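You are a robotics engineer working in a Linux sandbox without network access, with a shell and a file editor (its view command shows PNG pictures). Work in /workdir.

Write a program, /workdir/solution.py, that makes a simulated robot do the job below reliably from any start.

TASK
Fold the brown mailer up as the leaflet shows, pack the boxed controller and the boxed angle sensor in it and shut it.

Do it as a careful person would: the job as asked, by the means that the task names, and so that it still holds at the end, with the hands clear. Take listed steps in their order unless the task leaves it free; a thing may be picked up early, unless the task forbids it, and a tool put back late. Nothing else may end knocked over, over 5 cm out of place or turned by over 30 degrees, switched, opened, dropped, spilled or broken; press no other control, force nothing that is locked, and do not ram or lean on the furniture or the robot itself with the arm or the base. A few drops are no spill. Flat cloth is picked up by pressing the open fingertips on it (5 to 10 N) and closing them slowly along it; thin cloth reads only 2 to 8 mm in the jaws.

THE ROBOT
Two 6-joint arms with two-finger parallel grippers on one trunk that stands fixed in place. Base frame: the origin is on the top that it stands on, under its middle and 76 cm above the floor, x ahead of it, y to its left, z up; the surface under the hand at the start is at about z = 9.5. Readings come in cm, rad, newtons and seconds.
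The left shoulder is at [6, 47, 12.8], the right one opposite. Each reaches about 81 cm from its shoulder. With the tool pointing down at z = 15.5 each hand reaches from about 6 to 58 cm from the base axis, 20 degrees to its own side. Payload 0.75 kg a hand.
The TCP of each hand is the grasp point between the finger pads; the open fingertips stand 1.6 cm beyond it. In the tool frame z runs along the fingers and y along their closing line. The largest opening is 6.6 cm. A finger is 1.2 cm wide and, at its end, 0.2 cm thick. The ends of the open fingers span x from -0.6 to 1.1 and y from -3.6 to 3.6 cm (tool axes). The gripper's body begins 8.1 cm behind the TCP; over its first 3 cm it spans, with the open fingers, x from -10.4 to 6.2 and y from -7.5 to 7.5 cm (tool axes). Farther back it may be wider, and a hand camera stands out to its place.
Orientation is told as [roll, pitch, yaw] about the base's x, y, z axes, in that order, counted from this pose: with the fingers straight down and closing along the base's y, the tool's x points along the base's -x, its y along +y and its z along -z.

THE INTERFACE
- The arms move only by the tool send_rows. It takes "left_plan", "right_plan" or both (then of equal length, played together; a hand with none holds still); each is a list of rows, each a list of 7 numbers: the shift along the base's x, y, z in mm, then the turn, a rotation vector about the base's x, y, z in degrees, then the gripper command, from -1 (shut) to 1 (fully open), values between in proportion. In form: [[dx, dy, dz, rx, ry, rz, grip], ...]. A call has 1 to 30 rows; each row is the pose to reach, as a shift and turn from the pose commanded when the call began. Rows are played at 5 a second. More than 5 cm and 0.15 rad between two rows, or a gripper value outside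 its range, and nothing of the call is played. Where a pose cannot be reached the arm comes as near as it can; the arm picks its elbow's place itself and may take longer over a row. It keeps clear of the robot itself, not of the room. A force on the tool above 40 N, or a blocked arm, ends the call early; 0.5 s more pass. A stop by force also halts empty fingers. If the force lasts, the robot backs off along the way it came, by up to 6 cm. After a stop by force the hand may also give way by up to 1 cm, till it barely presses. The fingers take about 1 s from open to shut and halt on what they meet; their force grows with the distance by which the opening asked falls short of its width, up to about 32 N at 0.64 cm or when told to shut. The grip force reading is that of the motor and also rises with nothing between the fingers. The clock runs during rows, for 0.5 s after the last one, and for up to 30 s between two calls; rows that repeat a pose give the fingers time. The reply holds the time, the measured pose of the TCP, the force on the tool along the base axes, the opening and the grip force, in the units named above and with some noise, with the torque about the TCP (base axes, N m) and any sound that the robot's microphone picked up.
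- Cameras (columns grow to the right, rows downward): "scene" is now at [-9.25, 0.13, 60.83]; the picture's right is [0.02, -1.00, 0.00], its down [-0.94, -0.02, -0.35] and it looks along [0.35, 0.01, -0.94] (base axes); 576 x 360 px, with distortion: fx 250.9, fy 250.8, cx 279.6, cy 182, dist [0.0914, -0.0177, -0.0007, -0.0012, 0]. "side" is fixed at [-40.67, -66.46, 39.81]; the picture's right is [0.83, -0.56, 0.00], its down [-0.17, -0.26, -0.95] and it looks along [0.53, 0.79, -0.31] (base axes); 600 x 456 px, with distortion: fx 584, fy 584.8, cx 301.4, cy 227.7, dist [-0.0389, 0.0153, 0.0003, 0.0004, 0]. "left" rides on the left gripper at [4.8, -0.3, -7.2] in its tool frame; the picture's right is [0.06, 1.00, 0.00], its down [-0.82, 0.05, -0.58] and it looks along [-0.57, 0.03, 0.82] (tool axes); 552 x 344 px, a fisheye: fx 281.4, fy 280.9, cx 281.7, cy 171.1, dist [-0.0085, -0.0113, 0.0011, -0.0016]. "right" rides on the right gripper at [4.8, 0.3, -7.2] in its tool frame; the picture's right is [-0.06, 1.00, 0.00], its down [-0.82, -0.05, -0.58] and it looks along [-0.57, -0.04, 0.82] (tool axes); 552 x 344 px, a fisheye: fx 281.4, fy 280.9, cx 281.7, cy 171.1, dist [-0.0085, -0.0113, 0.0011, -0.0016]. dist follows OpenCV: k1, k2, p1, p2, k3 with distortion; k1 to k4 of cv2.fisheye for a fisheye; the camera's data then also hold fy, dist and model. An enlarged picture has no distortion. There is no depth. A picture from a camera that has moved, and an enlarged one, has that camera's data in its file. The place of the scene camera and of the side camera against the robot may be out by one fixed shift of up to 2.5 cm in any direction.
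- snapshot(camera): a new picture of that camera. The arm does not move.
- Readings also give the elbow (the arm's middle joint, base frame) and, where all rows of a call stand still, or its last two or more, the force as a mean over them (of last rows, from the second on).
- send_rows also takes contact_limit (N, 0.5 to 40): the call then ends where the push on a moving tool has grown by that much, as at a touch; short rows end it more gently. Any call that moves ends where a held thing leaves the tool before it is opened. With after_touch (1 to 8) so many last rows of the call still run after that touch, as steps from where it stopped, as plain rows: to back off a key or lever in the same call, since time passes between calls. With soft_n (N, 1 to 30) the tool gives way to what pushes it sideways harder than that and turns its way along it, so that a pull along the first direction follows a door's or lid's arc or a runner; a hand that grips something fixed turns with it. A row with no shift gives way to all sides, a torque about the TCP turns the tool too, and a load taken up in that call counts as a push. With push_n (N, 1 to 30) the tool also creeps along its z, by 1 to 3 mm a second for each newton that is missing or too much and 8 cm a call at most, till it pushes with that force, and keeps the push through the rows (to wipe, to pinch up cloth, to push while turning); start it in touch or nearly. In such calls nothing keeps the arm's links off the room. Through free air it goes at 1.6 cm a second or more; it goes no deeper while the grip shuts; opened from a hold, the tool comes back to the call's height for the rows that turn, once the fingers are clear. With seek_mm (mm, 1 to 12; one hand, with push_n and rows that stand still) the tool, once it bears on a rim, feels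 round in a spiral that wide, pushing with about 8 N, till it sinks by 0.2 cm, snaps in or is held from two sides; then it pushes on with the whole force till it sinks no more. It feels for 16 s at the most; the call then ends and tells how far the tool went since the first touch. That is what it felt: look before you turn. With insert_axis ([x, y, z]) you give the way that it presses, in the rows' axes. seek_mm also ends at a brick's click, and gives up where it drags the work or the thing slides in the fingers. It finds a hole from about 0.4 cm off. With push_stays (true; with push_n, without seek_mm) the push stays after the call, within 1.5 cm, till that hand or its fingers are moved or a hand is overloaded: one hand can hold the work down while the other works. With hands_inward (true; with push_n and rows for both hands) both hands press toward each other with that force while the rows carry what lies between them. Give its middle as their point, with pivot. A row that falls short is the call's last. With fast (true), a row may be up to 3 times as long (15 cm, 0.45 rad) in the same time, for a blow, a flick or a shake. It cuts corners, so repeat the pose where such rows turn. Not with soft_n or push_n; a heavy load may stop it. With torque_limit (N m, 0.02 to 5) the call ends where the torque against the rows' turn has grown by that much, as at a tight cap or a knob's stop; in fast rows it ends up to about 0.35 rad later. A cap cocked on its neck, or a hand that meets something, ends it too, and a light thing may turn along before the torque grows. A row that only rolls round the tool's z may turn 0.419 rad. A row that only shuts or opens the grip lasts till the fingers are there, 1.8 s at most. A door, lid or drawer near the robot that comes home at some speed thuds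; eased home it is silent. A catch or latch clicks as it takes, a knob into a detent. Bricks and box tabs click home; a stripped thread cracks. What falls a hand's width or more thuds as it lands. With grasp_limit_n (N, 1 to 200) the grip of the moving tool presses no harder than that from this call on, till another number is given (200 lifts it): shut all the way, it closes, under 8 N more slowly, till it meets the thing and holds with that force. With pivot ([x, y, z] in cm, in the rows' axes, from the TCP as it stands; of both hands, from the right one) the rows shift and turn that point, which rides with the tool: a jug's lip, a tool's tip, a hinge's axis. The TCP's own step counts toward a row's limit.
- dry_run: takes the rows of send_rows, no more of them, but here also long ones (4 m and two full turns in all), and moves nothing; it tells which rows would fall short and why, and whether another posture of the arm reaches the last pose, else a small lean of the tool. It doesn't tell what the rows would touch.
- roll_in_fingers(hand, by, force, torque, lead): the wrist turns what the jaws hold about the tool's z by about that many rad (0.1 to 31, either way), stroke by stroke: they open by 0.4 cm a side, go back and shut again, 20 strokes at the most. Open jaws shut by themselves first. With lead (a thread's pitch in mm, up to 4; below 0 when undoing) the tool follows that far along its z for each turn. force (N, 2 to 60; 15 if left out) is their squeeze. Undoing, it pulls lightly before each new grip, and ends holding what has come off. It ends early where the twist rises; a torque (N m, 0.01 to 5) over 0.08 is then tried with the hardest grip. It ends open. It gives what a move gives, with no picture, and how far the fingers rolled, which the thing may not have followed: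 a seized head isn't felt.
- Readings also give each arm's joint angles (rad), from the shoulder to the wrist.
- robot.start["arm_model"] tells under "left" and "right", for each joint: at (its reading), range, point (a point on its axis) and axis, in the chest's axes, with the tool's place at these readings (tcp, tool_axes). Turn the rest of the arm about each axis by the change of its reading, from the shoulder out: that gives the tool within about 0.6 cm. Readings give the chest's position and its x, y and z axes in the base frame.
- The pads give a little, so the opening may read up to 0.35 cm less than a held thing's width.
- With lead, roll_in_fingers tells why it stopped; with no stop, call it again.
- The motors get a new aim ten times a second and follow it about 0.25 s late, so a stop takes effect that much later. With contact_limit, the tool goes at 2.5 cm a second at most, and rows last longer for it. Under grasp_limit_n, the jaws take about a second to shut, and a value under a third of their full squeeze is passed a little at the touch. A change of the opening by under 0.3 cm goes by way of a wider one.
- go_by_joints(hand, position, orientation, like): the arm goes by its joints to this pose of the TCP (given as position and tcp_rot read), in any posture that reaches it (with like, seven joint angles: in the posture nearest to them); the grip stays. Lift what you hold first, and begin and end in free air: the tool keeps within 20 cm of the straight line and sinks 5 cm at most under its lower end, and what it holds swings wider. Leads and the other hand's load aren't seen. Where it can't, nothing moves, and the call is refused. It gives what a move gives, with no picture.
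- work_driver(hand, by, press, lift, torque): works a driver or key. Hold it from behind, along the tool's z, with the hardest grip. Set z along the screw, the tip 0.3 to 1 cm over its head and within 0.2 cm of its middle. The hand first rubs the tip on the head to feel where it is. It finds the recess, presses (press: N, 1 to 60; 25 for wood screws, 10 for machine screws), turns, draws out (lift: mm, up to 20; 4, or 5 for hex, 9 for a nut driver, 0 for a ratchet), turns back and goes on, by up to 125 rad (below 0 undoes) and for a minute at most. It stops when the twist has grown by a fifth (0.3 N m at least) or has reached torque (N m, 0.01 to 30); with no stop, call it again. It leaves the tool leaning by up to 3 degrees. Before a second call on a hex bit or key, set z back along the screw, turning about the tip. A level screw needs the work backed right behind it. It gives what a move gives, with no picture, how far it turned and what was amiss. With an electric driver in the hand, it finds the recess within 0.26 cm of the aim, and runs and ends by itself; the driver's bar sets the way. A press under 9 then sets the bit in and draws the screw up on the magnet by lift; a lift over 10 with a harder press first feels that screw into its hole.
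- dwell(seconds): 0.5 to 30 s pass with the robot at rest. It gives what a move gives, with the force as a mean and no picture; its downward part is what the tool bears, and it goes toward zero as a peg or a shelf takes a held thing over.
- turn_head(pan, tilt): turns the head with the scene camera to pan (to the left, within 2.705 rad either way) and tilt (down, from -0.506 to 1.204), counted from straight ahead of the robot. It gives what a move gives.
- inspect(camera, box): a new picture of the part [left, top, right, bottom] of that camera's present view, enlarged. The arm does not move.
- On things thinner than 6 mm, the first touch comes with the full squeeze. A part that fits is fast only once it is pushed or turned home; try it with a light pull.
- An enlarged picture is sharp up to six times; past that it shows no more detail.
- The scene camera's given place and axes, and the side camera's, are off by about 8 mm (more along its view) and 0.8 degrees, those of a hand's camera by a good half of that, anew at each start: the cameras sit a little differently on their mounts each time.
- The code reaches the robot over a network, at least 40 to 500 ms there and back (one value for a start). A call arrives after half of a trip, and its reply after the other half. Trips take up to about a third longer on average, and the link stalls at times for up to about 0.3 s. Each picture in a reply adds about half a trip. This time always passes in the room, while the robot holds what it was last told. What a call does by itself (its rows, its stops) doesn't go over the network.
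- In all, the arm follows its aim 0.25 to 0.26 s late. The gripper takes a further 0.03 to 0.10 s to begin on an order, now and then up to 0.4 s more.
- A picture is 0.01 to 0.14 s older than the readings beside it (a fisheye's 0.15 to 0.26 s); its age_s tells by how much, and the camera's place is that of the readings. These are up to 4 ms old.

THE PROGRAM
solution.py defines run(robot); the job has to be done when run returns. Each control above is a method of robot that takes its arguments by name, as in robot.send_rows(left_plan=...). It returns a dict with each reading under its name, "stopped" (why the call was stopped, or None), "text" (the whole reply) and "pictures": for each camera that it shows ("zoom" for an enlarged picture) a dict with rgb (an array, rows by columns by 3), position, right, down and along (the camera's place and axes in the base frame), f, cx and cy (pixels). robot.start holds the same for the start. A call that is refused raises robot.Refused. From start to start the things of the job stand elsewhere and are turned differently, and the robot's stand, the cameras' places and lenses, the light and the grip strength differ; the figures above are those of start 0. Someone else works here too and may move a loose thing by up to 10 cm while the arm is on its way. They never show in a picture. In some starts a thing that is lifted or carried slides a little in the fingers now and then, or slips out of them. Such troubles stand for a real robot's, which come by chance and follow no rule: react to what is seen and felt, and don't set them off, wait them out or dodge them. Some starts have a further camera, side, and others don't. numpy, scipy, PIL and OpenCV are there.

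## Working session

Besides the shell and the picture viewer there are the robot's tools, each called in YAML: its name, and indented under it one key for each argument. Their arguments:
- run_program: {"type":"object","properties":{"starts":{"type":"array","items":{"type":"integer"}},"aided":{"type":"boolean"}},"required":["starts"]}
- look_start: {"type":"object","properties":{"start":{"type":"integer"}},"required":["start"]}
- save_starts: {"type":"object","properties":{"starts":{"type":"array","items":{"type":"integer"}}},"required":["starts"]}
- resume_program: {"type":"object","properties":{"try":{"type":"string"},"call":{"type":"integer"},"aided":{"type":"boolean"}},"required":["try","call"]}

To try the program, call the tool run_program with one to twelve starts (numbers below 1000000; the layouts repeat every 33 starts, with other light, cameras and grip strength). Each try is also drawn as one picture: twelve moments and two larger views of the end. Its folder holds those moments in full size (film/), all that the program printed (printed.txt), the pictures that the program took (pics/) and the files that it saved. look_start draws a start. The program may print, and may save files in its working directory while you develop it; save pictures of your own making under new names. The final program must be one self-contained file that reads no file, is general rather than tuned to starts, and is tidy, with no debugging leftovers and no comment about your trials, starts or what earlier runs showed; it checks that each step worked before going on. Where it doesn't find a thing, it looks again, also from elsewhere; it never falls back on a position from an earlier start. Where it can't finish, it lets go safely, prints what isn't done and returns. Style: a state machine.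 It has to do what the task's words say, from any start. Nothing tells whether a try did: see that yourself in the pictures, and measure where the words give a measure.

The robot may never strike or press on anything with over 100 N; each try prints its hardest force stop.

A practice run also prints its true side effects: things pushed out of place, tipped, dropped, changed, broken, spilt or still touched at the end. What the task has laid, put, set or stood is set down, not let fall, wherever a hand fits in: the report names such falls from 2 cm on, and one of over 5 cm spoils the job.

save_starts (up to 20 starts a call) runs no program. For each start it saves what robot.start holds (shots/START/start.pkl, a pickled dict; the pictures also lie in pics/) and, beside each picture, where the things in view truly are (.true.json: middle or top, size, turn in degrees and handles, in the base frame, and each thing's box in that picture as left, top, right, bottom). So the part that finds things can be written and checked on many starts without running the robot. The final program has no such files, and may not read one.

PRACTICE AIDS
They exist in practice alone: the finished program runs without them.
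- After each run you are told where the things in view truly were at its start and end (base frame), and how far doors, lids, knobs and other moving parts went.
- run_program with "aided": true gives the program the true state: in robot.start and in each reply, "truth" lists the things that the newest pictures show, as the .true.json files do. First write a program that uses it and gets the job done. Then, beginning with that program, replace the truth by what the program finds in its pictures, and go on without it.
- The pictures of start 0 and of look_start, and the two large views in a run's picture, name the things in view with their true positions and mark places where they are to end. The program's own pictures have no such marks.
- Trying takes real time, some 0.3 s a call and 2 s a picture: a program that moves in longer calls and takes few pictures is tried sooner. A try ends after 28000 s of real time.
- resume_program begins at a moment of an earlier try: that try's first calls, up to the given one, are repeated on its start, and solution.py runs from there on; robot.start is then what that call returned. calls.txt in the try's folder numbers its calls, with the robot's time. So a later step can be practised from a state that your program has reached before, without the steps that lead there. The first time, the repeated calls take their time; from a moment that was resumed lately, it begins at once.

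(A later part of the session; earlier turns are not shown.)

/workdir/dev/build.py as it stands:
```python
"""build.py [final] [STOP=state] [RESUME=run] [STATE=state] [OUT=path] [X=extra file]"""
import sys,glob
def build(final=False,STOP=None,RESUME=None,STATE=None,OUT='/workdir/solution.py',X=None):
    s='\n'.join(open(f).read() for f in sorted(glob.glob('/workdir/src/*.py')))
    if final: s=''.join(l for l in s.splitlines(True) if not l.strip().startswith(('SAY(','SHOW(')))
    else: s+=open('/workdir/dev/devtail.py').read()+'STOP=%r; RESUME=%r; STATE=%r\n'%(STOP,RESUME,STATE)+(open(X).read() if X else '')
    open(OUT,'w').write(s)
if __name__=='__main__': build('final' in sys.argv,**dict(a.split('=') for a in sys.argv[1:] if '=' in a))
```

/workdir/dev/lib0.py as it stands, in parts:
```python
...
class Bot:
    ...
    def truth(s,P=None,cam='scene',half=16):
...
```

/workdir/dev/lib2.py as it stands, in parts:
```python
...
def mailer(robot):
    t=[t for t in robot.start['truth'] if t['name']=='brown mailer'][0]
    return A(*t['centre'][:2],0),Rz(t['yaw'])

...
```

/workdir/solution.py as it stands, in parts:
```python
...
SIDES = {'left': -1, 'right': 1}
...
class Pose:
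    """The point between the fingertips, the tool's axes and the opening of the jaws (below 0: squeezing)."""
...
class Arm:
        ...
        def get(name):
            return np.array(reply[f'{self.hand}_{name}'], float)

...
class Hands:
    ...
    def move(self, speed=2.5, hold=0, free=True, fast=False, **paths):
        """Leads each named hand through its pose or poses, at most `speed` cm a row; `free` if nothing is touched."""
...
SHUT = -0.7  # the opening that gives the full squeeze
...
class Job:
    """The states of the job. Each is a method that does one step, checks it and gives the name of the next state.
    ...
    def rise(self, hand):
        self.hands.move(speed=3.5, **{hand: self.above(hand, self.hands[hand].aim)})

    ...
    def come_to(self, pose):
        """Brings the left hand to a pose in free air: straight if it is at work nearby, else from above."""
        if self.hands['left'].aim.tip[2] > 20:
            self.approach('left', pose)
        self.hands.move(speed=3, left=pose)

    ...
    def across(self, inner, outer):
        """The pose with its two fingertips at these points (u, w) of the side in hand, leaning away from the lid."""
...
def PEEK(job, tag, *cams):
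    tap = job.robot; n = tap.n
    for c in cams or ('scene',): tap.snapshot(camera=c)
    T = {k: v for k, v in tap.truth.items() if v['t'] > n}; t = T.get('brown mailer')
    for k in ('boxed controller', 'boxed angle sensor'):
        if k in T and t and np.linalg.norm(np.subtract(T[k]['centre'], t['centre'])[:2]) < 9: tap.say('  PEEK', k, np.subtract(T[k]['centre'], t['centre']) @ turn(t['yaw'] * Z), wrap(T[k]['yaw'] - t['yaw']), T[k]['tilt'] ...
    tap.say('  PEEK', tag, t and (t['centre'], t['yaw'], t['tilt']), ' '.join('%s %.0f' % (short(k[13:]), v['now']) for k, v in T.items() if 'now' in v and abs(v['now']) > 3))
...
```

```bash
cd /workdir; df -h /workdir /tmp | cat; free -g | head -3; du -sh runs; for s in 223 225 230 222; do echo == $s; ls runs/106_start$s; tail -n 3 runs/106_start$s/log.txt | cut -c1-200; tail -n 3 runs/106_start$s/printed.txt 2>/dev/null | cut -c1-300; ls -l --time-style=full-iso runs/106_start$s/log.txt; done
```

```text
Filesystem      Size  Used Avail Use% Mounted on
/dev/vda        252G  8.2G   73G  11% /
/dev/vda        252G  8.2G   73G  11% /
               total        used        free      shared  buff/cache   available
Mem:               3           0           3           0           0           3
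Swap:              0           0           0
6.5G	runs
== 223
log.txt
looks
pics
printed.txt
solution.py
316 #168 STATE turn_to_side
319 #171   look 250 0.98 at [ 9.5  17.17  0.1 ] yaw -13.0 err [-0.2   0.07  0.  ] 1.0 tilt 0 FW 87/87 BW 83 LFE 90/89 LBE 90/89 LOW 91/90 LWT 90/88 LIW 90/91 RBE -19
326 #173   hold l tip [ 1.72 18.02  3.34] err [ 0.1   0.06 -0.  ] rot [-0.39 -0.   -0.16] F [-0.9 -1.   2.8] w 0.74
-rw-r--r-- 1 agent agent 6465 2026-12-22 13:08:14.327753067 +0000 runs/106_start223/log.txt
== 225
log.txt
looks
pics
printed.txt
solution.py
335 #167   bear r tip [18.17  8.82  3.83] err [-0.06  0.42  1.2 ] rot [0.68 1.35 0.01] F [2.9 9.8 1.7] w 0.74
335 #168   look 226 0.96 at [10.24 10.6   0.1 ] yaw 152.3 err [-0.26  0.3  -0.1 ] 0.3 tilt 0 FW 88/89 BW 86/85 LFE 90/90 LBE 90/90 LOW 91/90 LWT 90/88 LIW 90/92 RBE -18
335 #168 STATE fold_ear
-rw-r--r-- 1 agent agent 6121 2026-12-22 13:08:18.841478038 +0000 runs/106_start225/log.txt
== 230
log.txt
looks
pics
printed.txt
solution.py
302 #148 STATE turn_to_side
306 #151   look 219 0.96 at [ 9.28 17.17  0.1 ] yaw -12.8 err [-0.12  0.37  0.  ] -0.8 tilt 0 FW 87/89 BW 83 LFE 90/89 LBE 90/89 LOW 91/90 LWT 90/92 LIW 90/87 RBE -20
312 #153   hold l tip [ 1.49 17.94  3.38] err [0.09 0.02 0.03] rot [-0.23 -0.34  0.05] F [ 0.7 -1.6 13.1] w 0.72
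-rw-r--r-- 1 agent agent 5388 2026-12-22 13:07:55.658106070 +0000 runs/106_start230/log.txt
== 222
log.txt
looks
pics
printed.txt
solution.py
304 #165 STATE turn_to_side
307 #168   look 206 0.95 at [ 9.31 17.07  0.1 ] yaw -12.2 err [0.61 0.07 0.  ] -0.2 tilt 0 FW 87 BW 82 LFE 90/89 LBE 90/89 LOW 91/90 LWT 90/90 LIW 90/90 RBE -19
313 #170   hold l tip [ 1.65 17.86  3.05] err [ 0.23  0.11 -0.3 ] rot [ 0.15 -0.17 -0.3 ] F [0.5 1.4 1.7] w 0.72
bring_to_edge: the move was stopped: stopped in row 8 (left hand): the force on the tool passed its limit at 40 N (the readings are from after the stop); the commanded pose is now the measured one
-rw-r--r-- 1 agent agent 6174 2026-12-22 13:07:58.310093152 +0000 runs/106_start222/log.txt
```

run_program:
  starts: [124,126,131,156]
  aided: true

```text
start 124: the program ran to its end; ended at 809 s after 402 calls; force stops 0; side effects: none; picture: runs/107_start124/film.png
truly, at the start (base frame, cm): brown mailer middle [9.7, 19.6, 0.1], turned -77.0 degrees; boxed controller middle [13.7, -15.7, 1.4], turned -95.0 degrees; brown mailer inside top [10.1, 19.7, 0.3], turned -77.0 degrees; boxed angle sensor middle [5.0, -14.9, 1.4], turned -95.0 degrees; white motor wire middle [43.4, -46.7, 12.9]; yellow motor wire middle [43.8, -47.4, 12.4]; black sensor wire middle [46.6, -51.9, 15.7]; white sensor cable middle [36.1, -49.7, 11.2]; motor rig middle [45.3, -36.4, 20.3], turned -90.0 degrees; black crocodile clip middle [36.7, -39.5, 12.6], turned -90.0 degrees; wire-frame motor driver middle [42.6, -41.3, 11.4], turned -90.0 degrees; black crocodile clip middle [39.6, -37.1, 13.3], turned -90.0 degrees; black test lead middle [31.9, -44.3, 11.1]; yellow pointer middle [38.7, -34.0, 14.1], turned to 97.0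 degrees (shut 0.0, open 140.0); long rod middle [46.8, -52.4, 32.3], turned to 97.0 degrees (shut 0.0, open 97.0); tyre dial middle [39.0, -33.7, 11.9], turned -90.0 degrees
truly, at the end (base frame, cm): brown mailer middle [13.5, 15.4, 0.1], turned 168.0 degrees; boxed controller middle [10.3, 15.4, 1.3], turned -98.0 degrees; brown mailer inside top [13.5, 15.0, 0.3], turned 168.0 degrees; boxed angle sensor middle [16.3, 14.1, 1.2], turned -101.0 degrees; red motor switch middle [28.8, -21.0, 11.8], turned to 12.0 degrees (shut -12.0, open 12.0); black switch box middle [28.8, -21.0, 10.5], turned -90.0 degrees; grey spares tray middle [9.5, -15.3, 0.5], turned -95.0 degrees; brown mailer front wall middle [14.6, 20.5, 3.2], turned to 84.4 degrees (shut 90.0, open 0.0); brown mailer tuck flap middle [14.5, 20.0, 3.2], turned to 88.1 degrees (shut 90.0, open 0.0); brown mailer lid middle [13.5, 15.4, 6.2], turned to 91.4 degrees (shut 90.0, open 0.0); brown mailer left wall top middle [21.3, 13.8, 6.4], turned to 93.2 degrees (shut 90.0, open 0.0); red battery lead middle [34.3, -5.0, 12.0]; brown mailer left front ear middle [21.9, 16.8, 3.3], turned to 89.4 degrees (shut 90.0, open 0.0); brown mailer right wall top middle [5.7, 17.0, 6.4], turned to 94.0 degrees (shut 90.0, open 0.0); red supply lead middle [30.0, -35.0, 10.1]; brown mailer left lid wing middle [20.5, 13.9, 3.9], turned to 91.2 degrees (shut 90.0, open 0.0)
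truly, parts that move: yellow pointer turns from 0 (shut) to 140 (open) degrees: 97 at the start, 97 to 97 on the way, 97 at the end; long rod turns from 0 (shut) to 97 (open) degrees: 97 at the start, 97 to 97 on the way, 97 at the end; red motor switch turns from -12 (shut) to 12 (open) degrees: 12 at the start, 12 to 12 on the way, 12 at the end; brown mailer left lid wing turns from 90 (shut) to 0 (open) degrees: 0 at the start, 0 to 172 on the way, 91.2 at the end; brown mailer left back ear turns from 90 (shut) to 0 (open) degrees: 0 at the start, -57 to 156.1 on the way, 89.4 at the end; brown mailer back wall turns from 90 (shut) to 0 (open) degrees: -0 at the start, -0 to 159.4 on the way, 91.2 at the end; brown mailer lid turns from 90 (shut) to 0 (open) degrees: -0 at the start, -2.3 to 91.5 on the way, 91.4 at the end; brown mailer left outer wall turns from 90 (shut) to 0 (open) degrees: -0 at the start, -0.5 to 91.6 on the way, 89.6 at the end

start 126: the program ran to its end; ended at 760 s after 399 calls; force stops 0; side effects: none; picture: runs/107_start126/film.png
truly, at the start (base frame, cm): brown mailer middle [1.9, 20.2, 0.1], turned -61.0 degrees; boxed controller middle [5.5, -17.4, 1.4], turned -10.0 degrees; brown mailer inside top [2.2, 20.3, 0.3], turned -61.0 degrees; boxed angle sensor middle [3.9, -25.9, 1.4], turned -10.0 degrees; white sensor cable middle [31.1, -49.7, 11.2]; black test lead middle [26.9, -44.3, 11.1]; black crocodile clip middle [31.7, -39.5, 12.6], turned -90.0 degrees; white motor wire middle [38.4, -46.7, 12.9]; yellow motor wire middle [38.8, -47.4, 12.4]; black crocodile clip middle [34.6, -37.1, 13.3], turned -90.0 degrees; wire-frame motor driver middle [37.6, -41.3, 11.4], turned -90.0 degrees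; black sensor wire middle [41.6, -51.9, 15.7]; yellow pointer middle [33.7, -34.0, 14.1], turned to 97.0 degrees (shut 0.0, open 140.0); motor rig middle [40.3, -36.4, 20.3], turned -90.0 degrees; tyre dial middle [34.0, -33.7, 11.9], turned -90.0 degrees; red supply lead middle [25.0, -35.0, 10.1]
truly, at the end (base frame, cm): brown mailer middle [13.9, 15.1, 0.1], turned 167.0 degrees; boxed controller middle [10.9, 15.1, 1.3], turned -99.0 degrees; brown mailer inside top [13.9, 14.7, 0.3], turned 167.0 degrees; boxed angle sensor middle [16.9, 13.9, 1.2], turned -103.0 degrees; red motor switch middle [23.8, -21.0, 11.8], turned to 12.0 degrees (shut -12.0, open 12.0); black switch box middle [23.8, -21.0, 10.5], turned -90.0 degrees; red battery lead middle [29.3, -5.0, 12.0]; red crocodile clip middle [35.9, -7.8, 20.3], turned -85.0 degrees; black battery lead middle [35.1, -22.7, 13.5]; red supply lead middle [25.0, -35.0, 10.1]; brown mailer front wall middle [15.1, 20.1, 3.2], turned to 84.2 degrees (shut 90.0, open 0.0); brown mailer tuck flap middle [15.0, 19.6, 3.2], turned to 88.1 degrees (shut 90.0, open 0.0); brown mailer lid middle [13.9, 15.1, 6.2], turned to 91.4 degrees (shut 90.0, open 0.0); grey spares tray middle [4.7, -21.5, 0.5], turned -10.0 degrees; loose-ended white wire middle [35.4, -27.4, 12.0]; brown mailer left wall top middle [21.7, 13.3, 6.4], turned to 93.4 degrees (shut 90.0, open 0.0)
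truly, parts that move: yellow pointer turns from 0 (shut) to 140 (open) degrees: 97 at the start, 97 to 97 on the way, 97 at the end; red motor switch turns from -12 (shut) to 12 (open) degrees: 12 at the start, 12 to 12 on the way, 12 at the end; brown mailer tuck flap turns from 90 (shut) to 0 (open) degrees: -0 at the start, -2.3 to 106.3 on the way, 88.1 at the end; brown mailer lid turns from 90 (shut) to 0 (open) degrees: -0 at the start, -2.3 to 91.4 on the way, 91.4 at the end; brown mailer left lid wing turns from 90 (shut) to 0 (open) degrees: 0 at the start, 0 to 172 on the way, 92.2 at the end; brown mailer back wall turns from 90 (shut) to 0 (open) degrees: -0 at the start, -0 to 157.8 on the way, 91.2 at the end; brown mailer left back ear turns from 90 (shut) to 0 (open) degrees: 0 at the start, -51.6 to 156.8 on the way, 89.4 at the end; brown mailer left outer wall turns from 90 (shut) to 0 (open) degrees: -0 at the start, -0.2 to 91.1 on the way, 89.6 at the end
pick: the right hand has not got the boxed angle sensor

start 131: the program ran to its end; ended at 700 s after 376 calls; force stops 0; side effects: none; picture: runs/107_start131/film.png
truly, at the start (base frame, cm): brown mailer middle [6.8, 23.8, 0.1], turned -120.0 degrees; boxed controller middle [3.8, -26.1, 1.4], turned -178.0 degrees; brown mailer inside top [7.1, 23.6, 0.3], turned -120.0 degrees; boxed angle sensor middle [3.5, -17.4, 1.4], turned -178.0 degrees; white motor wire middle [43.4, -46.7, 12.9]; yellow motor wire middle [43.8, -47.4, 12.4]; black sensor wire middle [46.6, -51.9, 15.7]; white sensor cable middle [36.1, -49.7, 11.2]; motor rig middle [45.3, -36.4, 20.3], turned -90.0 degrees; black crocodile clip middle [36.7, -39.5, 12.6], turned -90.0 degrees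; wire-frame motor driver middle [42.6, -41.3, 11.4], turned -90.0 degrees; black crocodile clip middle [39.6, -37.1, 13.3], turned -90.0 degrees; black test lead middle [31.9, -44.3, 11.1]; yellow pointer middle [38.7, -34.0, 14.1], turned to 97.0 degrees (shut 0.0, open 140.0); long rod middle [46.8, -52.4, 32.3], turned to 97.0 degrees (shut 0.0, open 97.0); tyre dial middle [39.0, -33.7, 11.9], turned -90.0 degrees
truly, at the end (base frame, cm): brown mailer middle [14.0, 15.5, 0.1], turned 168.0 degrees; boxed controller middle [10.3, 15.5, 1.3], turned 79.0 degrees; brown mailer inside top [13.9, 15.1, 0.3], turned 168.0 degrees; boxed angle sensor middle [16.5, 14.3, 1.2], turned -102.0 degrees; red motor switch middle [28.8, -21.0, 11.8], turned to 12.0 degrees (shut -12.0, open 12.0); black switch box middle [28.8, -21.0, 10.5], turned -90.0 degrees; brown mailer front wall middle [15.0, 20.6, 3.2], turned to 83.7 degrees (shut 90.0, open 0.0); brown mailer lid middle [14.0, 15.5, 6.2], turned to 91.4 degrees (shut 90.0, open 0.0); brown mailer tuck flap middle [14.9, 20.0, 3.2], turned to 88.1 degrees (shut 90.0, open 0.0); brown mailer left wall top middle [21.7, 13.8, 6.4], turned to 91.7 degrees (shut 90.0, open 0.0); red battery lead middle [34.3, -5.0, 12.0]; grey spares tray middle [3.7, -21.9, 0.5], turned -178.0 degrees; brown mailer left front ear middle [22.4, 16.8, 3.3], turned to 89.4 degrees (shut 90.0, open 0.0); brown mailer right wall top middle [6.2, 17.1, 6.4], turned to 91.7 degrees (shut 90.0, open 0.0); red supply lead middle [30.0, -35.0, 10.1]; brown mailer right front ear middle [6.8, 20.2, 3.3], turned to 89.4 degrees (shut 90.0, open 0.0)
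truly, parts that move: yellow pointer turns from 0 (shut) to 140 (open) degrees: 97 at the start, 97 to 97 on the way, 97 at the end; long rod turns from 0 (shut) to 97 (open) degrees: 97 at the start, 97 to 97 on the way, 97 at the end; red motor switch turns from -12 (shut) to 12 (open) degrees: 12 at the start, 12 to 12 on the way, 12 at the end; brown mailer left back ear turns from 90 (shut) to 0 (open) degrees: 0 at the start, -49.1 to 155.6 on the way, 89.4 at the end; brown mailer left outer wall turns from 90 (shut) to 0 (open) degrees: -0 at the start, -0.1 to 91.3 on the way, 89.6 at the end; brown mailer left wall top turns from 90 (shut) to 0 (open) degrees: -0 at the start, -0.5 to 96 on the way, 91.7 at the end; brown mailer left lid wing turns from 90 (shut) to 0 (open) degrees: 0 at the start, 0 to 172 on the way, 93.5 at the end; brown mailer left inner wall turns from 90 (shut) to 0 (open) degrees: -0 at the start, -0 to 110 on the way, 87.6 at the end

start 156: the program ran to its end; ended at 720 s after 389 calls; force stops 0; side effects: none; picture: runs/107_start156/film.png
truly, at the start (base frame, cm): brown mailer middle [7.1, 28.1, 0.1], turned -103.0 degrees; boxed controller middle [14.3, -19.5, 1.4], turned 169.0 degrees; brown mailer inside top [7.5, 28.0, 0.3], turned -103.0 degrees; boxed angle sensor middle [15.9, -10.9, 1.4], turned 169.0 degrees; red battery lead middle [34.3, 5.0, 12.0]; red crocodile clip middle [40.9, 2.2, 20.3], turned -85.0 degrees; red motor switch middle [28.8, -11.0, 11.8], turned to 12.0 degrees (shut -12.0, open 12.0); black switch box middle [28.8, -11.0, 10.5], turned -90.0 degrees; lead battery middle [44.3, 1.9, 14.9], turned -85.0 degrees; black battery lead middle [40.1, -12.7, 13.5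]; grey usb plug middle [47.6, -9.5, 11.7], turned 75.0 degrees; loose-ended white wire middle [40.4, -17.4, 12.0]; mailer leaflet middle [48.4, 43.1, 13.3], turned -92.0 degrees; thin red wire middle [42.2, -17.9, 11.8]; yellow lamp wire middle [49.4, -11.8, 13.5]; blue controller board middle [46.9, -14.5, 14.4], turned 57.0 degrees
truly, at the end (base frame, cm): brown mailer middle [13.4, 16.6, 0.1], turned 168.0 degrees; boxed controller middle [10.3, 16.8, 1.3], turned 81.0 degrees; brown mailer inside top [13.4, 16.3, 0.3], turned 168.0 degrees; boxed angle sensor middle [16.4, 15.5, 1.2], turned 78.0 degrees; red motor switch middle [28.8, -11.0, 11.8], turned to 12.0 degrees (shut -12.0, open 12.0); black switch box middle [28.8, -11.0, 10.5], turned -90.0 degrees; red supply lead middle [30.0, -25.0, 10.1]; grey spares tray middle [15.1, -15.3, 0.5], turned 169.0 degrees; brown mailer front wall middle [14.6, 21.7, 3.2], turned to 83.8 degrees (shut 90.0, open 0.0); brown mailer lid middle [13.4, 16.6, 6.2], turned to 91.4 degrees (shut 90.0, open 0.0); brown mailer tuck flap middle [14.5, 21.2, 3.2], turned to 88.1 degrees (shut 90.0, open 0.0); brown mailer left wall top middle [21.2, 14.9, 6.4], turned to 91.3 degrees (shut 90.0, open 0.0); brown mailer left front ear middle [21.9, 17.9, 3.3], turned to 89.4 degrees (shut 90.0, open 0.0); brown mailer right wall top middle [5.7, 18.4, 6.4], turned to 92.4 degrees (shut 90.0, open 0.0); brown mailer left lid wing middle [20.4, 15.0, 3.9], turned to 91.4 degrees (shut 90.0, open 0.0); brown mailer right front ear middle [6.4, 21.4, 3.3], turned to 89.4 degrees (shut 90.0, open 0.0)
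truly, parts that move: red motor switch turns from -12 (shut) to 12 (open) degrees: 12 at the start, 12 to 12 on the way, 12 at the end; brown mailer right lid wing turns from 90 (shut) to 0 (open) degrees: 0 at the start, 0 to 172 on the way, 92.7 at the end; brown mailer right back ear turns from 90 (shut) to 0 (open) degrees: 0 at the start, -47.9 to 163.4 on the way, 89.4 at the end; brown mailer right inner wall turns from 90 (shut) to 0 (open) degrees: -0 at the start, -1.5 to 102.7 on the way, 87 at the end; brown mailer back wall turns from 90 (shut) to 0 (open) degrees: -0 at the start, -0.1 to 157.3 on the way, 91.2 at the end; brown mailer left back ear turns from 90 (shut) to 0 (open) degrees: 0 at the start, -47.9 to 159.4 on the way, 89.4 at the end; brown mailer lid turns from 90 (shut) to 0 (open) degrees: -0 at the start, -1.1 to 91.5 on the way, 91.4 at the end; brown mailer left lid wing turns from 90 (shut) to 0 (open) degrees: 0 at the start, 0 to 172 on the way, 91.4 at the end
```

```bash
cd /workdir; for s in 124 126 131 156; do echo == $s; grep -E "PEEK (before|after)|home|FAILED|EXC" runs/107_start$s/log.txt | cut -c1-230; done
```

```text
== 124
764 #375   home l tip [13.89 18.47  6.19] err [-0.21 -0.22  0.14] rot [-0.32 -0.09  0.24] F [-1.2  0.8 16.4] w 6.56
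782 #386   PEEK before seat ([13.5, 15.4, 0.1], 168.0, 0) LLWi 91 L 91 LWT 85 LFE 89 FW 84 RWT 94 TF 88
790 #390   home l tip [20.99 13.87  6.44] err [ 0.01 -0.15  0.29] rot [ 0.04 -0.29 -0.21] F [0.4 1.  9.3] w 6.59
791 #391   home l tip [21.07 13.86  6.41] err [ 0.15 -0.28  0.56] rot [-0.28 -0.47 -0.22] F [ 0.  -1.4 17. ] w 6.61
808 #402   PEEK after seat ([13.5, 15.4, 0.1], 168.0, 0) LLWi 91 L 91 LWT 93 LFE 89 FW 84 RWT 94 TF 88
== 126
533 #273 FAILED pick the right hand has not got the boxed angle sensor
717 #372   home l tip [14.03 18.34  6.15] err [-0.11 -0.27  0.1 ] rot [-0.22 -0.18  0.18] F [-1.3 -0.1 13.1] w 6.55
735 #383   PEEK before seat ([13.9, 15.1, 0.1], 167.0, 0) TF 88 L 91 LWT 83 FW 84 LFE 89
742 #387   home l tip [21.12 13.66  6.34] err [ 0.06 -0.05  0.2 ] rot [-0.03 -0.11  0.19] F [0.8 2.3 9.9] w 6.58
743 #388   home l tip [21.19 13.61  6.26] err [ 0.18 -0.22  0.41] rot [-0.44 -0.44  0.15] F [ 0.4  0.4 20. ] w 6.6
760 #399   PEEK after seat ([13.9, 15.1, 0.1], 167.0, 0) TF 88 L 91 LWT 93 FW 84 LFE 89
== 131
659 #348   home l tip [14.49 18.71  6.25] err [ 0.05 -0.11  0.2 ] rot [ 0.17 -0.47  0.65] F [-0.1 -1.   7.4] w 6.63
660 #349   home l tip [14.49 18.68  6.22] err [ 0.08 -0.26  0.47] rot [-0.19 -0.5   0.59] F [-0.8  0.8 16.1] w 6.58
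677 #360   PEEK before seat ([13.9, 15.5, 0.1], 168.0, 0) LWT 82 LLWi 94 FW 84 LFE 89 L 91 RFE 89 RWT 92 TF 88
684 #364   home l tip [21.53 13.99  6.52] err [ 0.1  -0.07  0.36] rot [ 0.19 -0.38 -0.  ] F [-0.6  0.8  8.4] w 6.57
684 #365   home l tip [21.55 13.97  6.42] err [ 0.18 -0.21  0.57] rot [-0.29 -0.61  0.03] F [-0.4 -0.7 15.3] w 6.55
700 #376   PEEK after seat ([14.0, 15.5, 0.1], 168.0, 0) LWT 92 LLWi 94 FW 84 LFE 89 L 91 RFE 89 RWT 92 TF 88
== 156
681 #363   home l tip [14.72 19.72  6.23] err [-0.08 -0.14  0.18] rot [-0.34 -0.31  0.2 ] F [-1.3  0.4 14.1] w 6.55
698 #374   PEEK before seat ([13.4, 16.7, 0.1], 168.0, 0) L 91 LLWi 91 FW 84 RWT 92 RFE 89 LFE 89 TF 88 LWT 86
704 #378   home l tip [21.65 14.99  6.49] err [ 0.06 -0.05  0.35] rot [ 0.02 -0.3   0.25] F [ 0.1  2.8 12.4] w 6.57
720 #389   PEEK after seat ([13.4, 16.6, 0.1], 168.0, 0) L 91 LLWi 91 FW 84 RWT 92 RFE 89 LFE 89 TF 88 LWT 91
```

```bash
cd /workdir && rm -rf /tmp/src_107 && cp -r src /tmp/src_107 && cat > /tmp/x_block.py <<'E'
def ear_now(self): return self.robot.truth['brown mailer %s front ear' % self.side]['now']
def pull(self, to):
    s = SIDES[self.side]
    axes = self.across((0, 1), (1, 0.6)).axes
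    at = lambda u, v, w: Pose(self.mailer.at(s * u, v, w), axes, SHUT)
    self.rise('left'); self.come_to(at(6.3, -1.0, 9))
    for u in np.arange(8.0, 11.5, 0.4):
        self.hands.move(speed=1, free=False, hold=1, left=[at(6.3, -1.0, 3.6), at(u, -1.0, 3.6)])
        PEEK(self, 'pulled %.2f' % u, 'left'); a = ear_now(self)
        if a < to: break
    self.hands.move(speed=1, free=False, left=[at(6.3, -1.0, 3.6), at(6.3, -1.0, 9)])
    PEEK(self, 'released', 'left')
    self.rise('left')
_ne = Job.nudge_ear
def nudge_ear(self):
    if self.side == 'right' and not self.__dict__.get('spoilt'):
        self.spoilt = True; pull(self, 55); return 'raise_side'
    r = _ne(self); PEEK(self, 'nudged', 'left'); return r
Job.nudge_ear = nudge_ear
E
python3 dev/build.py X=/tmp/x_block.py STOP=turn_to_pack && python3 -m py_compile solution.py
```

```text
(no output)
```

run_program:
  starts: [156,124,131]
  aided: true

```text
start 156: the program ran to its end; ended at 796 s after 440 calls; force stops 3, the hardest at 55 N; side effects: none; picture: runs/108_start156/film.png
truly, at the start (base frame, cm): brown mailer middle [7.1, 28.1, 0.1], turned -103.0 degrees; boxed controller middle [14.3, -19.5, 1.4], turned 169.0 degrees; brown mailer inside top [7.5, 28.0, 0.3], turned -103.0 degrees; boxed angle sensor middle [15.9, -10.9, 1.4], turned 169.0 degrees; red battery lead middle [34.3, 5.0, 12.0]; red crocodile clip middle [40.9, 2.2, 20.3], turned -85.0 degrees; red motor switch middle [28.8, -11.0, 11.8], turned to 12.0 degrees (shut -12.0, open 12.0); black switch box middle [28.8, -11.0, 10.5], turned -90.0 degrees; lead battery middle [44.3, 1.9, 14.9], turned -85.0 degrees; black battery lead middle [40.1, -12.7, 13.5]; grey usb plug middle [47.6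, -9.5, 11.7], turned 75.0 degrees; loose-ended white wire middle [40.4, -17.4, 12.0]; mailer leaflet middle [48.4, 43.1, 13.3], turned -92.0 degrees; thin red wire middle [42.2, -17.9, 11.8]; yellow lamp wire middle [49.4, -11.8, 13.5]; blue controller board middle [46.9, -14.5, 14.4], turned 57.0 degrees
truly, at the end (base frame, cm): brown mailer middle [14.1, 8.9, 0.1], turned 155.0 degrees; boxed controller middle [14.3, -19.5, 1.4], turned 169.0 degrees; brown mailer inside top [13.9, 8.5, 0.3], turned 155.0 degrees; boxed angle sensor middle [15.9, -10.9, 1.4], turned 169.0 degrees; brown mailer tuck flap middle [10.6, 1.4, 18.3], turned to 0.4 degrees (shut 90.0, open 0.0); red motor switch middle [28.8, -11.0, 11.8], turned to 12.0 degrees (shut -12.0, open 12.0); black switch box middle [28.8, -11.0, 10.5], turned -90.0 degrees; brown mailer left lid wing middle [19.8, -1.3, 10.9], turned to 0.8 degrees (shut 90.0, open 0.0); red supply lead middle [30.0, -25.0, 10.1]; grey spares tray middle [15.1, -15.3, 0.5], turned 169.0 degrees; brown mailer lid middle [11.1, 2.7, 10.9], turned to -0.6 degrees (shut 90.0, open 0.0); yellow pointer middle [38.7, -24.0, 14.1], turned to 97.0 degrees (shut 0.0, open 140.0); black test lead middle [31.9, -34.3, 11.1]; brown mailer front wall middle [16.7, 14.6, 2.8], turned to 61.7 degrees (shut 90.0, open 0.0); brown mailer right front ear middle [8.2, 16.6, 3.7], turned to 73.1 degrees (shut 90.0, open 0.0); black crocodile clip middle [36.7, -29.5, 12.6], turned -90.0 degrees
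truly, parts that move: red motor switch turns from -12 (shut) to 12 (open) degrees: 12 at the start, 12 to 12 on the way, 12 at the end; brown mailer right lid wing turns from 90 (shut) to 0 (open) degrees: 0 at the start, 0 to 1.1 on the way, 0.4 at the end; brown mailer right back ear turns from 90 (shut) to 0 (open) degrees: 0 at the start, -53.3 to 162.5 on the way, 83.5 at the end; brown mailer right inner wall turns from 90 (shut) to 0 (open) degrees: -0 at the start, -45.2 to 8.5 on the way, -20.3 at the end; brown mailer back wall turns from 90 (shut) to 0 (open) degrees: -0 at the start, -0.1 to 158.7 on the way, 79.9 at the end; brown mailer left back ear turns from 90 (shut) to 0 (open) degrees: 0 at the start, -53.3 to 159.1 on the way, 81.3 at the end; brown mailer lid turns from 90 (shut) to 0 (open) degrees: -0 at the start, -1.3 to 9.3 on the way, -0.6 at the end; brown mailer left lid wing turns from 90 (shut) to 0 (open) degrees: 0 at the start, 0 to 1.3 on the way, 0.8 at the end
roll_side: the move was stopped: stopped in row 8 (left hand): the force on the tool passed its limit at 55 N (the readings are from after the stop); the commanded pose is now the measured one
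roll_side: the move was stopped: stopped in row 7 (left hand): the force on the tool passed its limit at 53 N (the readings are from after the stop); the commanded pose is now the measured one
lock_side: the right wall is not doubled
lock_side: the move was stopped: stopped in row 5 (left hand): the force on the tool passed its limit at 47 N (the readings are from after the stop); the commanded pose is now the measured one
lock_side: the right wall is not doubled
lock_side: the right wall is not doubled
Not done: fold the side walls, pack both boxed parts, fold the wings and the tuck flap, shut the lid

start 124: the program ran to its end; ended at 486 s after 234 calls; force stops 0; side effects: none; picture: runs/108_start124/film.png
truly, at the start (base frame, cm): brown mailer middle [9.7, 19.6, 0.1], turned -77.0 degrees; boxed controller middle [13.7, -15.7, 1.4], turned -95.0 degrees; brown mailer inside top [10.1, 19.7, 0.3], turned -77.0 degrees; boxed angle sensor middle [5.0, -14.9, 1.4], turned -95.0 degrees; white motor wire middle [43.4, -46.7, 12.9]; yellow motor wire middle [43.8, -47.4, 12.4]; black sensor wire middle [46.6, -51.9, 15.7]; white sensor cable middle [36.1, -49.7, 11.2]; motor rig middle [45.3, -36.4, 20.3], turned -90.0 degrees; black crocodile clip middle [36.7, -39.5, 12.6], turned -90.0 degrees; wire-frame motor driver middle [42.6, -41.3, 11.4], turned -90.0 degrees; black crocodile clip middle [39.6, -37.1, 13.3], turned -90.0 degrees; black test lead middle [31.9, -44.3, 11.1]; yellow pointer middle [38.7, -34.0, 14.1], turned to 97.0 degrees (shut 0.0, open 140.0); long rod middle [46.8, -52.4, 32.3], turned to 97.0 degrees (shut 0.0, open 97.0); tyre dial middle [39.0, -33.7, 11.9], turned -90.0 degrees
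truly, at the end (base frame, cm): brown mailer middle [10.5, 10.2, 0.1], turned 154.0 degrees; boxed controller middle [13.7, -15.7, 1.4], turned -95.0 degrees; brown mailer inside top [10.3, 9.8, 0.3], turned 154.0 degrees; boxed angle sensor middle [5.0, -14.9, 1.4], turned -95.0 degrees; brown mailer tuck flap middle [7.4, 4.0, 18.5], turned to 0.6 degrees (shut 90.0, open 0.0); brown mailer right lid wing middle [-0.7, 9.0, 11.1], turned to 0.1 degrees (shut 90.0, open 0.0); red motor switch middle [28.8, -21.0, 11.8], turned to 12.0 degrees (shut -12.0, open 12.0); brown mailer lid middle [7.8, 4.7, 11.1], turned to 0.0 degrees (shut 90.0, open 0.0); brown mailer right wall top middle [3.4, 13.7, 6.4], turned to 89.0 degrees (shut 90.0, open 0.0); black switch box middle [28.8, -21.0, 10.5], turned -90.0 degrees; brown mailer left lid wing middle [16.3, 0.5, 11.1], turned to 1.2 degrees (shut 90.0, open 0.0); brown mailer right front ear middle [4.8, 16.5, 3.3], turned to 89.4 degrees (shut 90.0, open 0.0); brown mailer right inner wall middle [3.7, 13.6, 3.3], turned to 90.4 degrees (shut 90.0, open 0.0); brown mailer right outer wall middle [3.1, 13.8, 3.3], turned to 89.7 degrees (shut 90.0, open 0.0); brown mailer right back ear middle [2.0, 10.9, 3.3], turned to 89.4 degrees (shut 90.0, open 0.0); grey spares tray middle [9.5, -15.3, 0.5], turned -95.0 degrees
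truly, parts that move: yellow pointer turns from 0 (shut) to 140 (open) degrees: 97 at the start, 97 to 97 on the way, 97 at the end; long rod turns from 0 (shut) to 97 (open) degrees: 97 at the start, 97 to 97 on the way, 97 at the end; red motor switch turns from -12 (shut) to 12 (open) degrees: 12 at the start, 12 to 12 on the way, 12 at the end; brown mailer left lid wing turns from 90 (shut) to 0 (open) degrees: 0 at the start, 0 to 1.4 on the way, 1.2 at the end; brown mailer left back ear turns from 90 (shut) to 0 (open) degrees: 0 at the start, -50 to 155.9 on the way, 89.4 at the end; brown mailer back wall turns from 90 (shut) to 0 (open) degrees: -0 at the start, -0 to 157.6 on the way, 83.6 at the end; brown mailer lid turns from 90 (shut) to 0 (open) degrees: -0 at the start, -1.7 to 9.4 on the way, 0 at the end; brown mailer left outer wall turns from 90 (shut) to 0 (open) degrees: -0 at the start, -0.6 to 91.9 on the way, 89.5 at the end

start 131: the program ran to its end; ended at 756 s after 408 calls; force stops 3, the hardest at 46 N; side effects: none; picture: runs/108_start131/film.png
truly, at the start (base frame, cm): brown mailer middle [6.8, 23.8, 0.1], turned -120.0 degrees; boxed controller middle [3.8, -26.1, 1.4], turned -178.0 degrees; brown mailer inside top [7.1, 23.6, 0.3], turned -120.0 degrees; boxed angle sensor middle [3.5, -17.4, 1.4], turned -178.0 degrees; white motor wire middle [43.4, -46.7, 12.9]; yellow motor wire middle [43.8, -47.4, 12.4]; black sensor wire middle [46.6, -51.9, 15.7]; white sensor cable middle [36.1, -49.7, 11.2]; motor rig middle [45.3, -36.4, 20.3], turned -90.0 degrees; black crocodile clip middle [36.7, -39.5, 12.6], turned -90.0 degrees; wire-frame motor driver middle [42.6, -41.3, 11.4], turned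 -90.0 degrees; black crocodile clip middle [39.6, -37.1, 13.3], turned -90.0 degrees; black test lead middle [31.9, -44.3, 11.1]; yellow pointer middle [38.7, -34.0, 14.1], turned to 97.0 degrees (shut 0.0, open 140.0); long rod middle [46.8, -52.4, 32.3], turned to 97.0 degrees (shut 0.0, open 97.0); tyre dial middle [39.0, -33.7, 11.9], turned -90.0 degrees
truly, at the end (base frame, cm): brown mailer middle [14.7, 8.7, 0.1], turned 151.0 degrees; boxed controller middle [3.8, -26.1, 1.4], turned -178.0 degrees; brown mailer inside top [14.5, 8.4, 0.3], turned 151.0 degrees; boxed angle sensor middle [3.5, -17.4, 1.4], turned -178.0 degrees; brown mailer tuck flap middle [9.2, -1.1, 17.5], turned to 0.5 degrees (shut 90.0, open 0.0); red motor switch middle [28.8, -21.0, 11.8], turned to 12.0 degrees (shut -12.0, open 12.0); brown mailer left lid wing middle [18.8, -3.5, 10.5], turned to 0.9 degrees (shut 90.0, open 0.0); black switch box middle [28.8, -21.0, 10.5], turned -90.0 degrees; brown mailer lid middle [10.4, 1.2, 10.5], turned to -0.3 degrees (shut 90.0, open 0.0); red battery lead middle [34.3, -5.0, 12.0]; grey spares tray middle [3.7, -21.9, 0.5], turned -178.0 degrees; red supply lead middle [30.0, -35.0, 10.1]; brown mailer right front ear middle [9.6, 16.6, 3.7], turned to 79.6 degrees (shut 90.0, open 0.0); brown mailer left back ear middle [20.0, 1.2, 3.6], turned to 79.9 degrees (shut 90.0, open 0.0); black battery lead middle [40.1, -22.7, 13.5]; brown mailer front wall middle [17.7, 14.2, 2.9], turned to 62.8 degrees (shut 90.0, open 0.0)
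truly, parts that move: yellow pointer turns from 0 (shut) to 140 (open) degrees: 97 at the start, 97 to 97 on the way, 97 at the end; long rod turns from 0 (shut) to 97 (open) degrees: 97 at the start, 97 to 97 on the way, 97 at the end; red motor switch turns from -12 (shut) to 12 (open) degrees: 12 at the start, 12 to 12 on the way, 12 at the end; brown mailer left back ear turns from 90 (shut) to 0 (open) degrees: 0 at the start, -47.2 to 155.9 on the way, 79.9 at the end; brown mailer left outer wall turns from 90 (shut) to 0 (open) degrees: -0 at the start, -0 to 91.3 on the way, 54.5 at the end; brown mailer left wall top turns from 90 (shut) to 0 (open) degrees: -0 at the start, -0.5 to 96.1 on the way, 50.7 at the end; brown mailer left lid wing turns from 90 (shut) to 0 (open) degrees: 0 at the start, 0 to 1.4 on the way, 0.9 at the end; brown mailer left inner wall turns from 90 (shut) to 0 (open) degrees: -0 at the start, -0 to 110.4 on the way, 61.8 at the end
roll_side: the move was stopped: stopped in row 8 (left hand): the force on the tool passed its limit at 46 N (the readings are from after the stop); the commanded pose is now the measured one
roll_side: the move was stopped: stopped in row 7 (left hand): the force on the tool passed its limit at 45 N (the readings are from after the stop); the commanded pose is now the measured one
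lock_side: the right wall is not doubled
lock_side: the move was stopped: stopped in row 5 (left hand): the force on the tool passed its limit at 40 N (the readings are from after the stop); the commanded pose is now the measured one
lock_side: the right wall is not doubled
recover: the pictures do not show the mailer as it should be
Not done: fold the side walls, pack both boxed parts, fold the wings and the tuck flap, shut the lid
```

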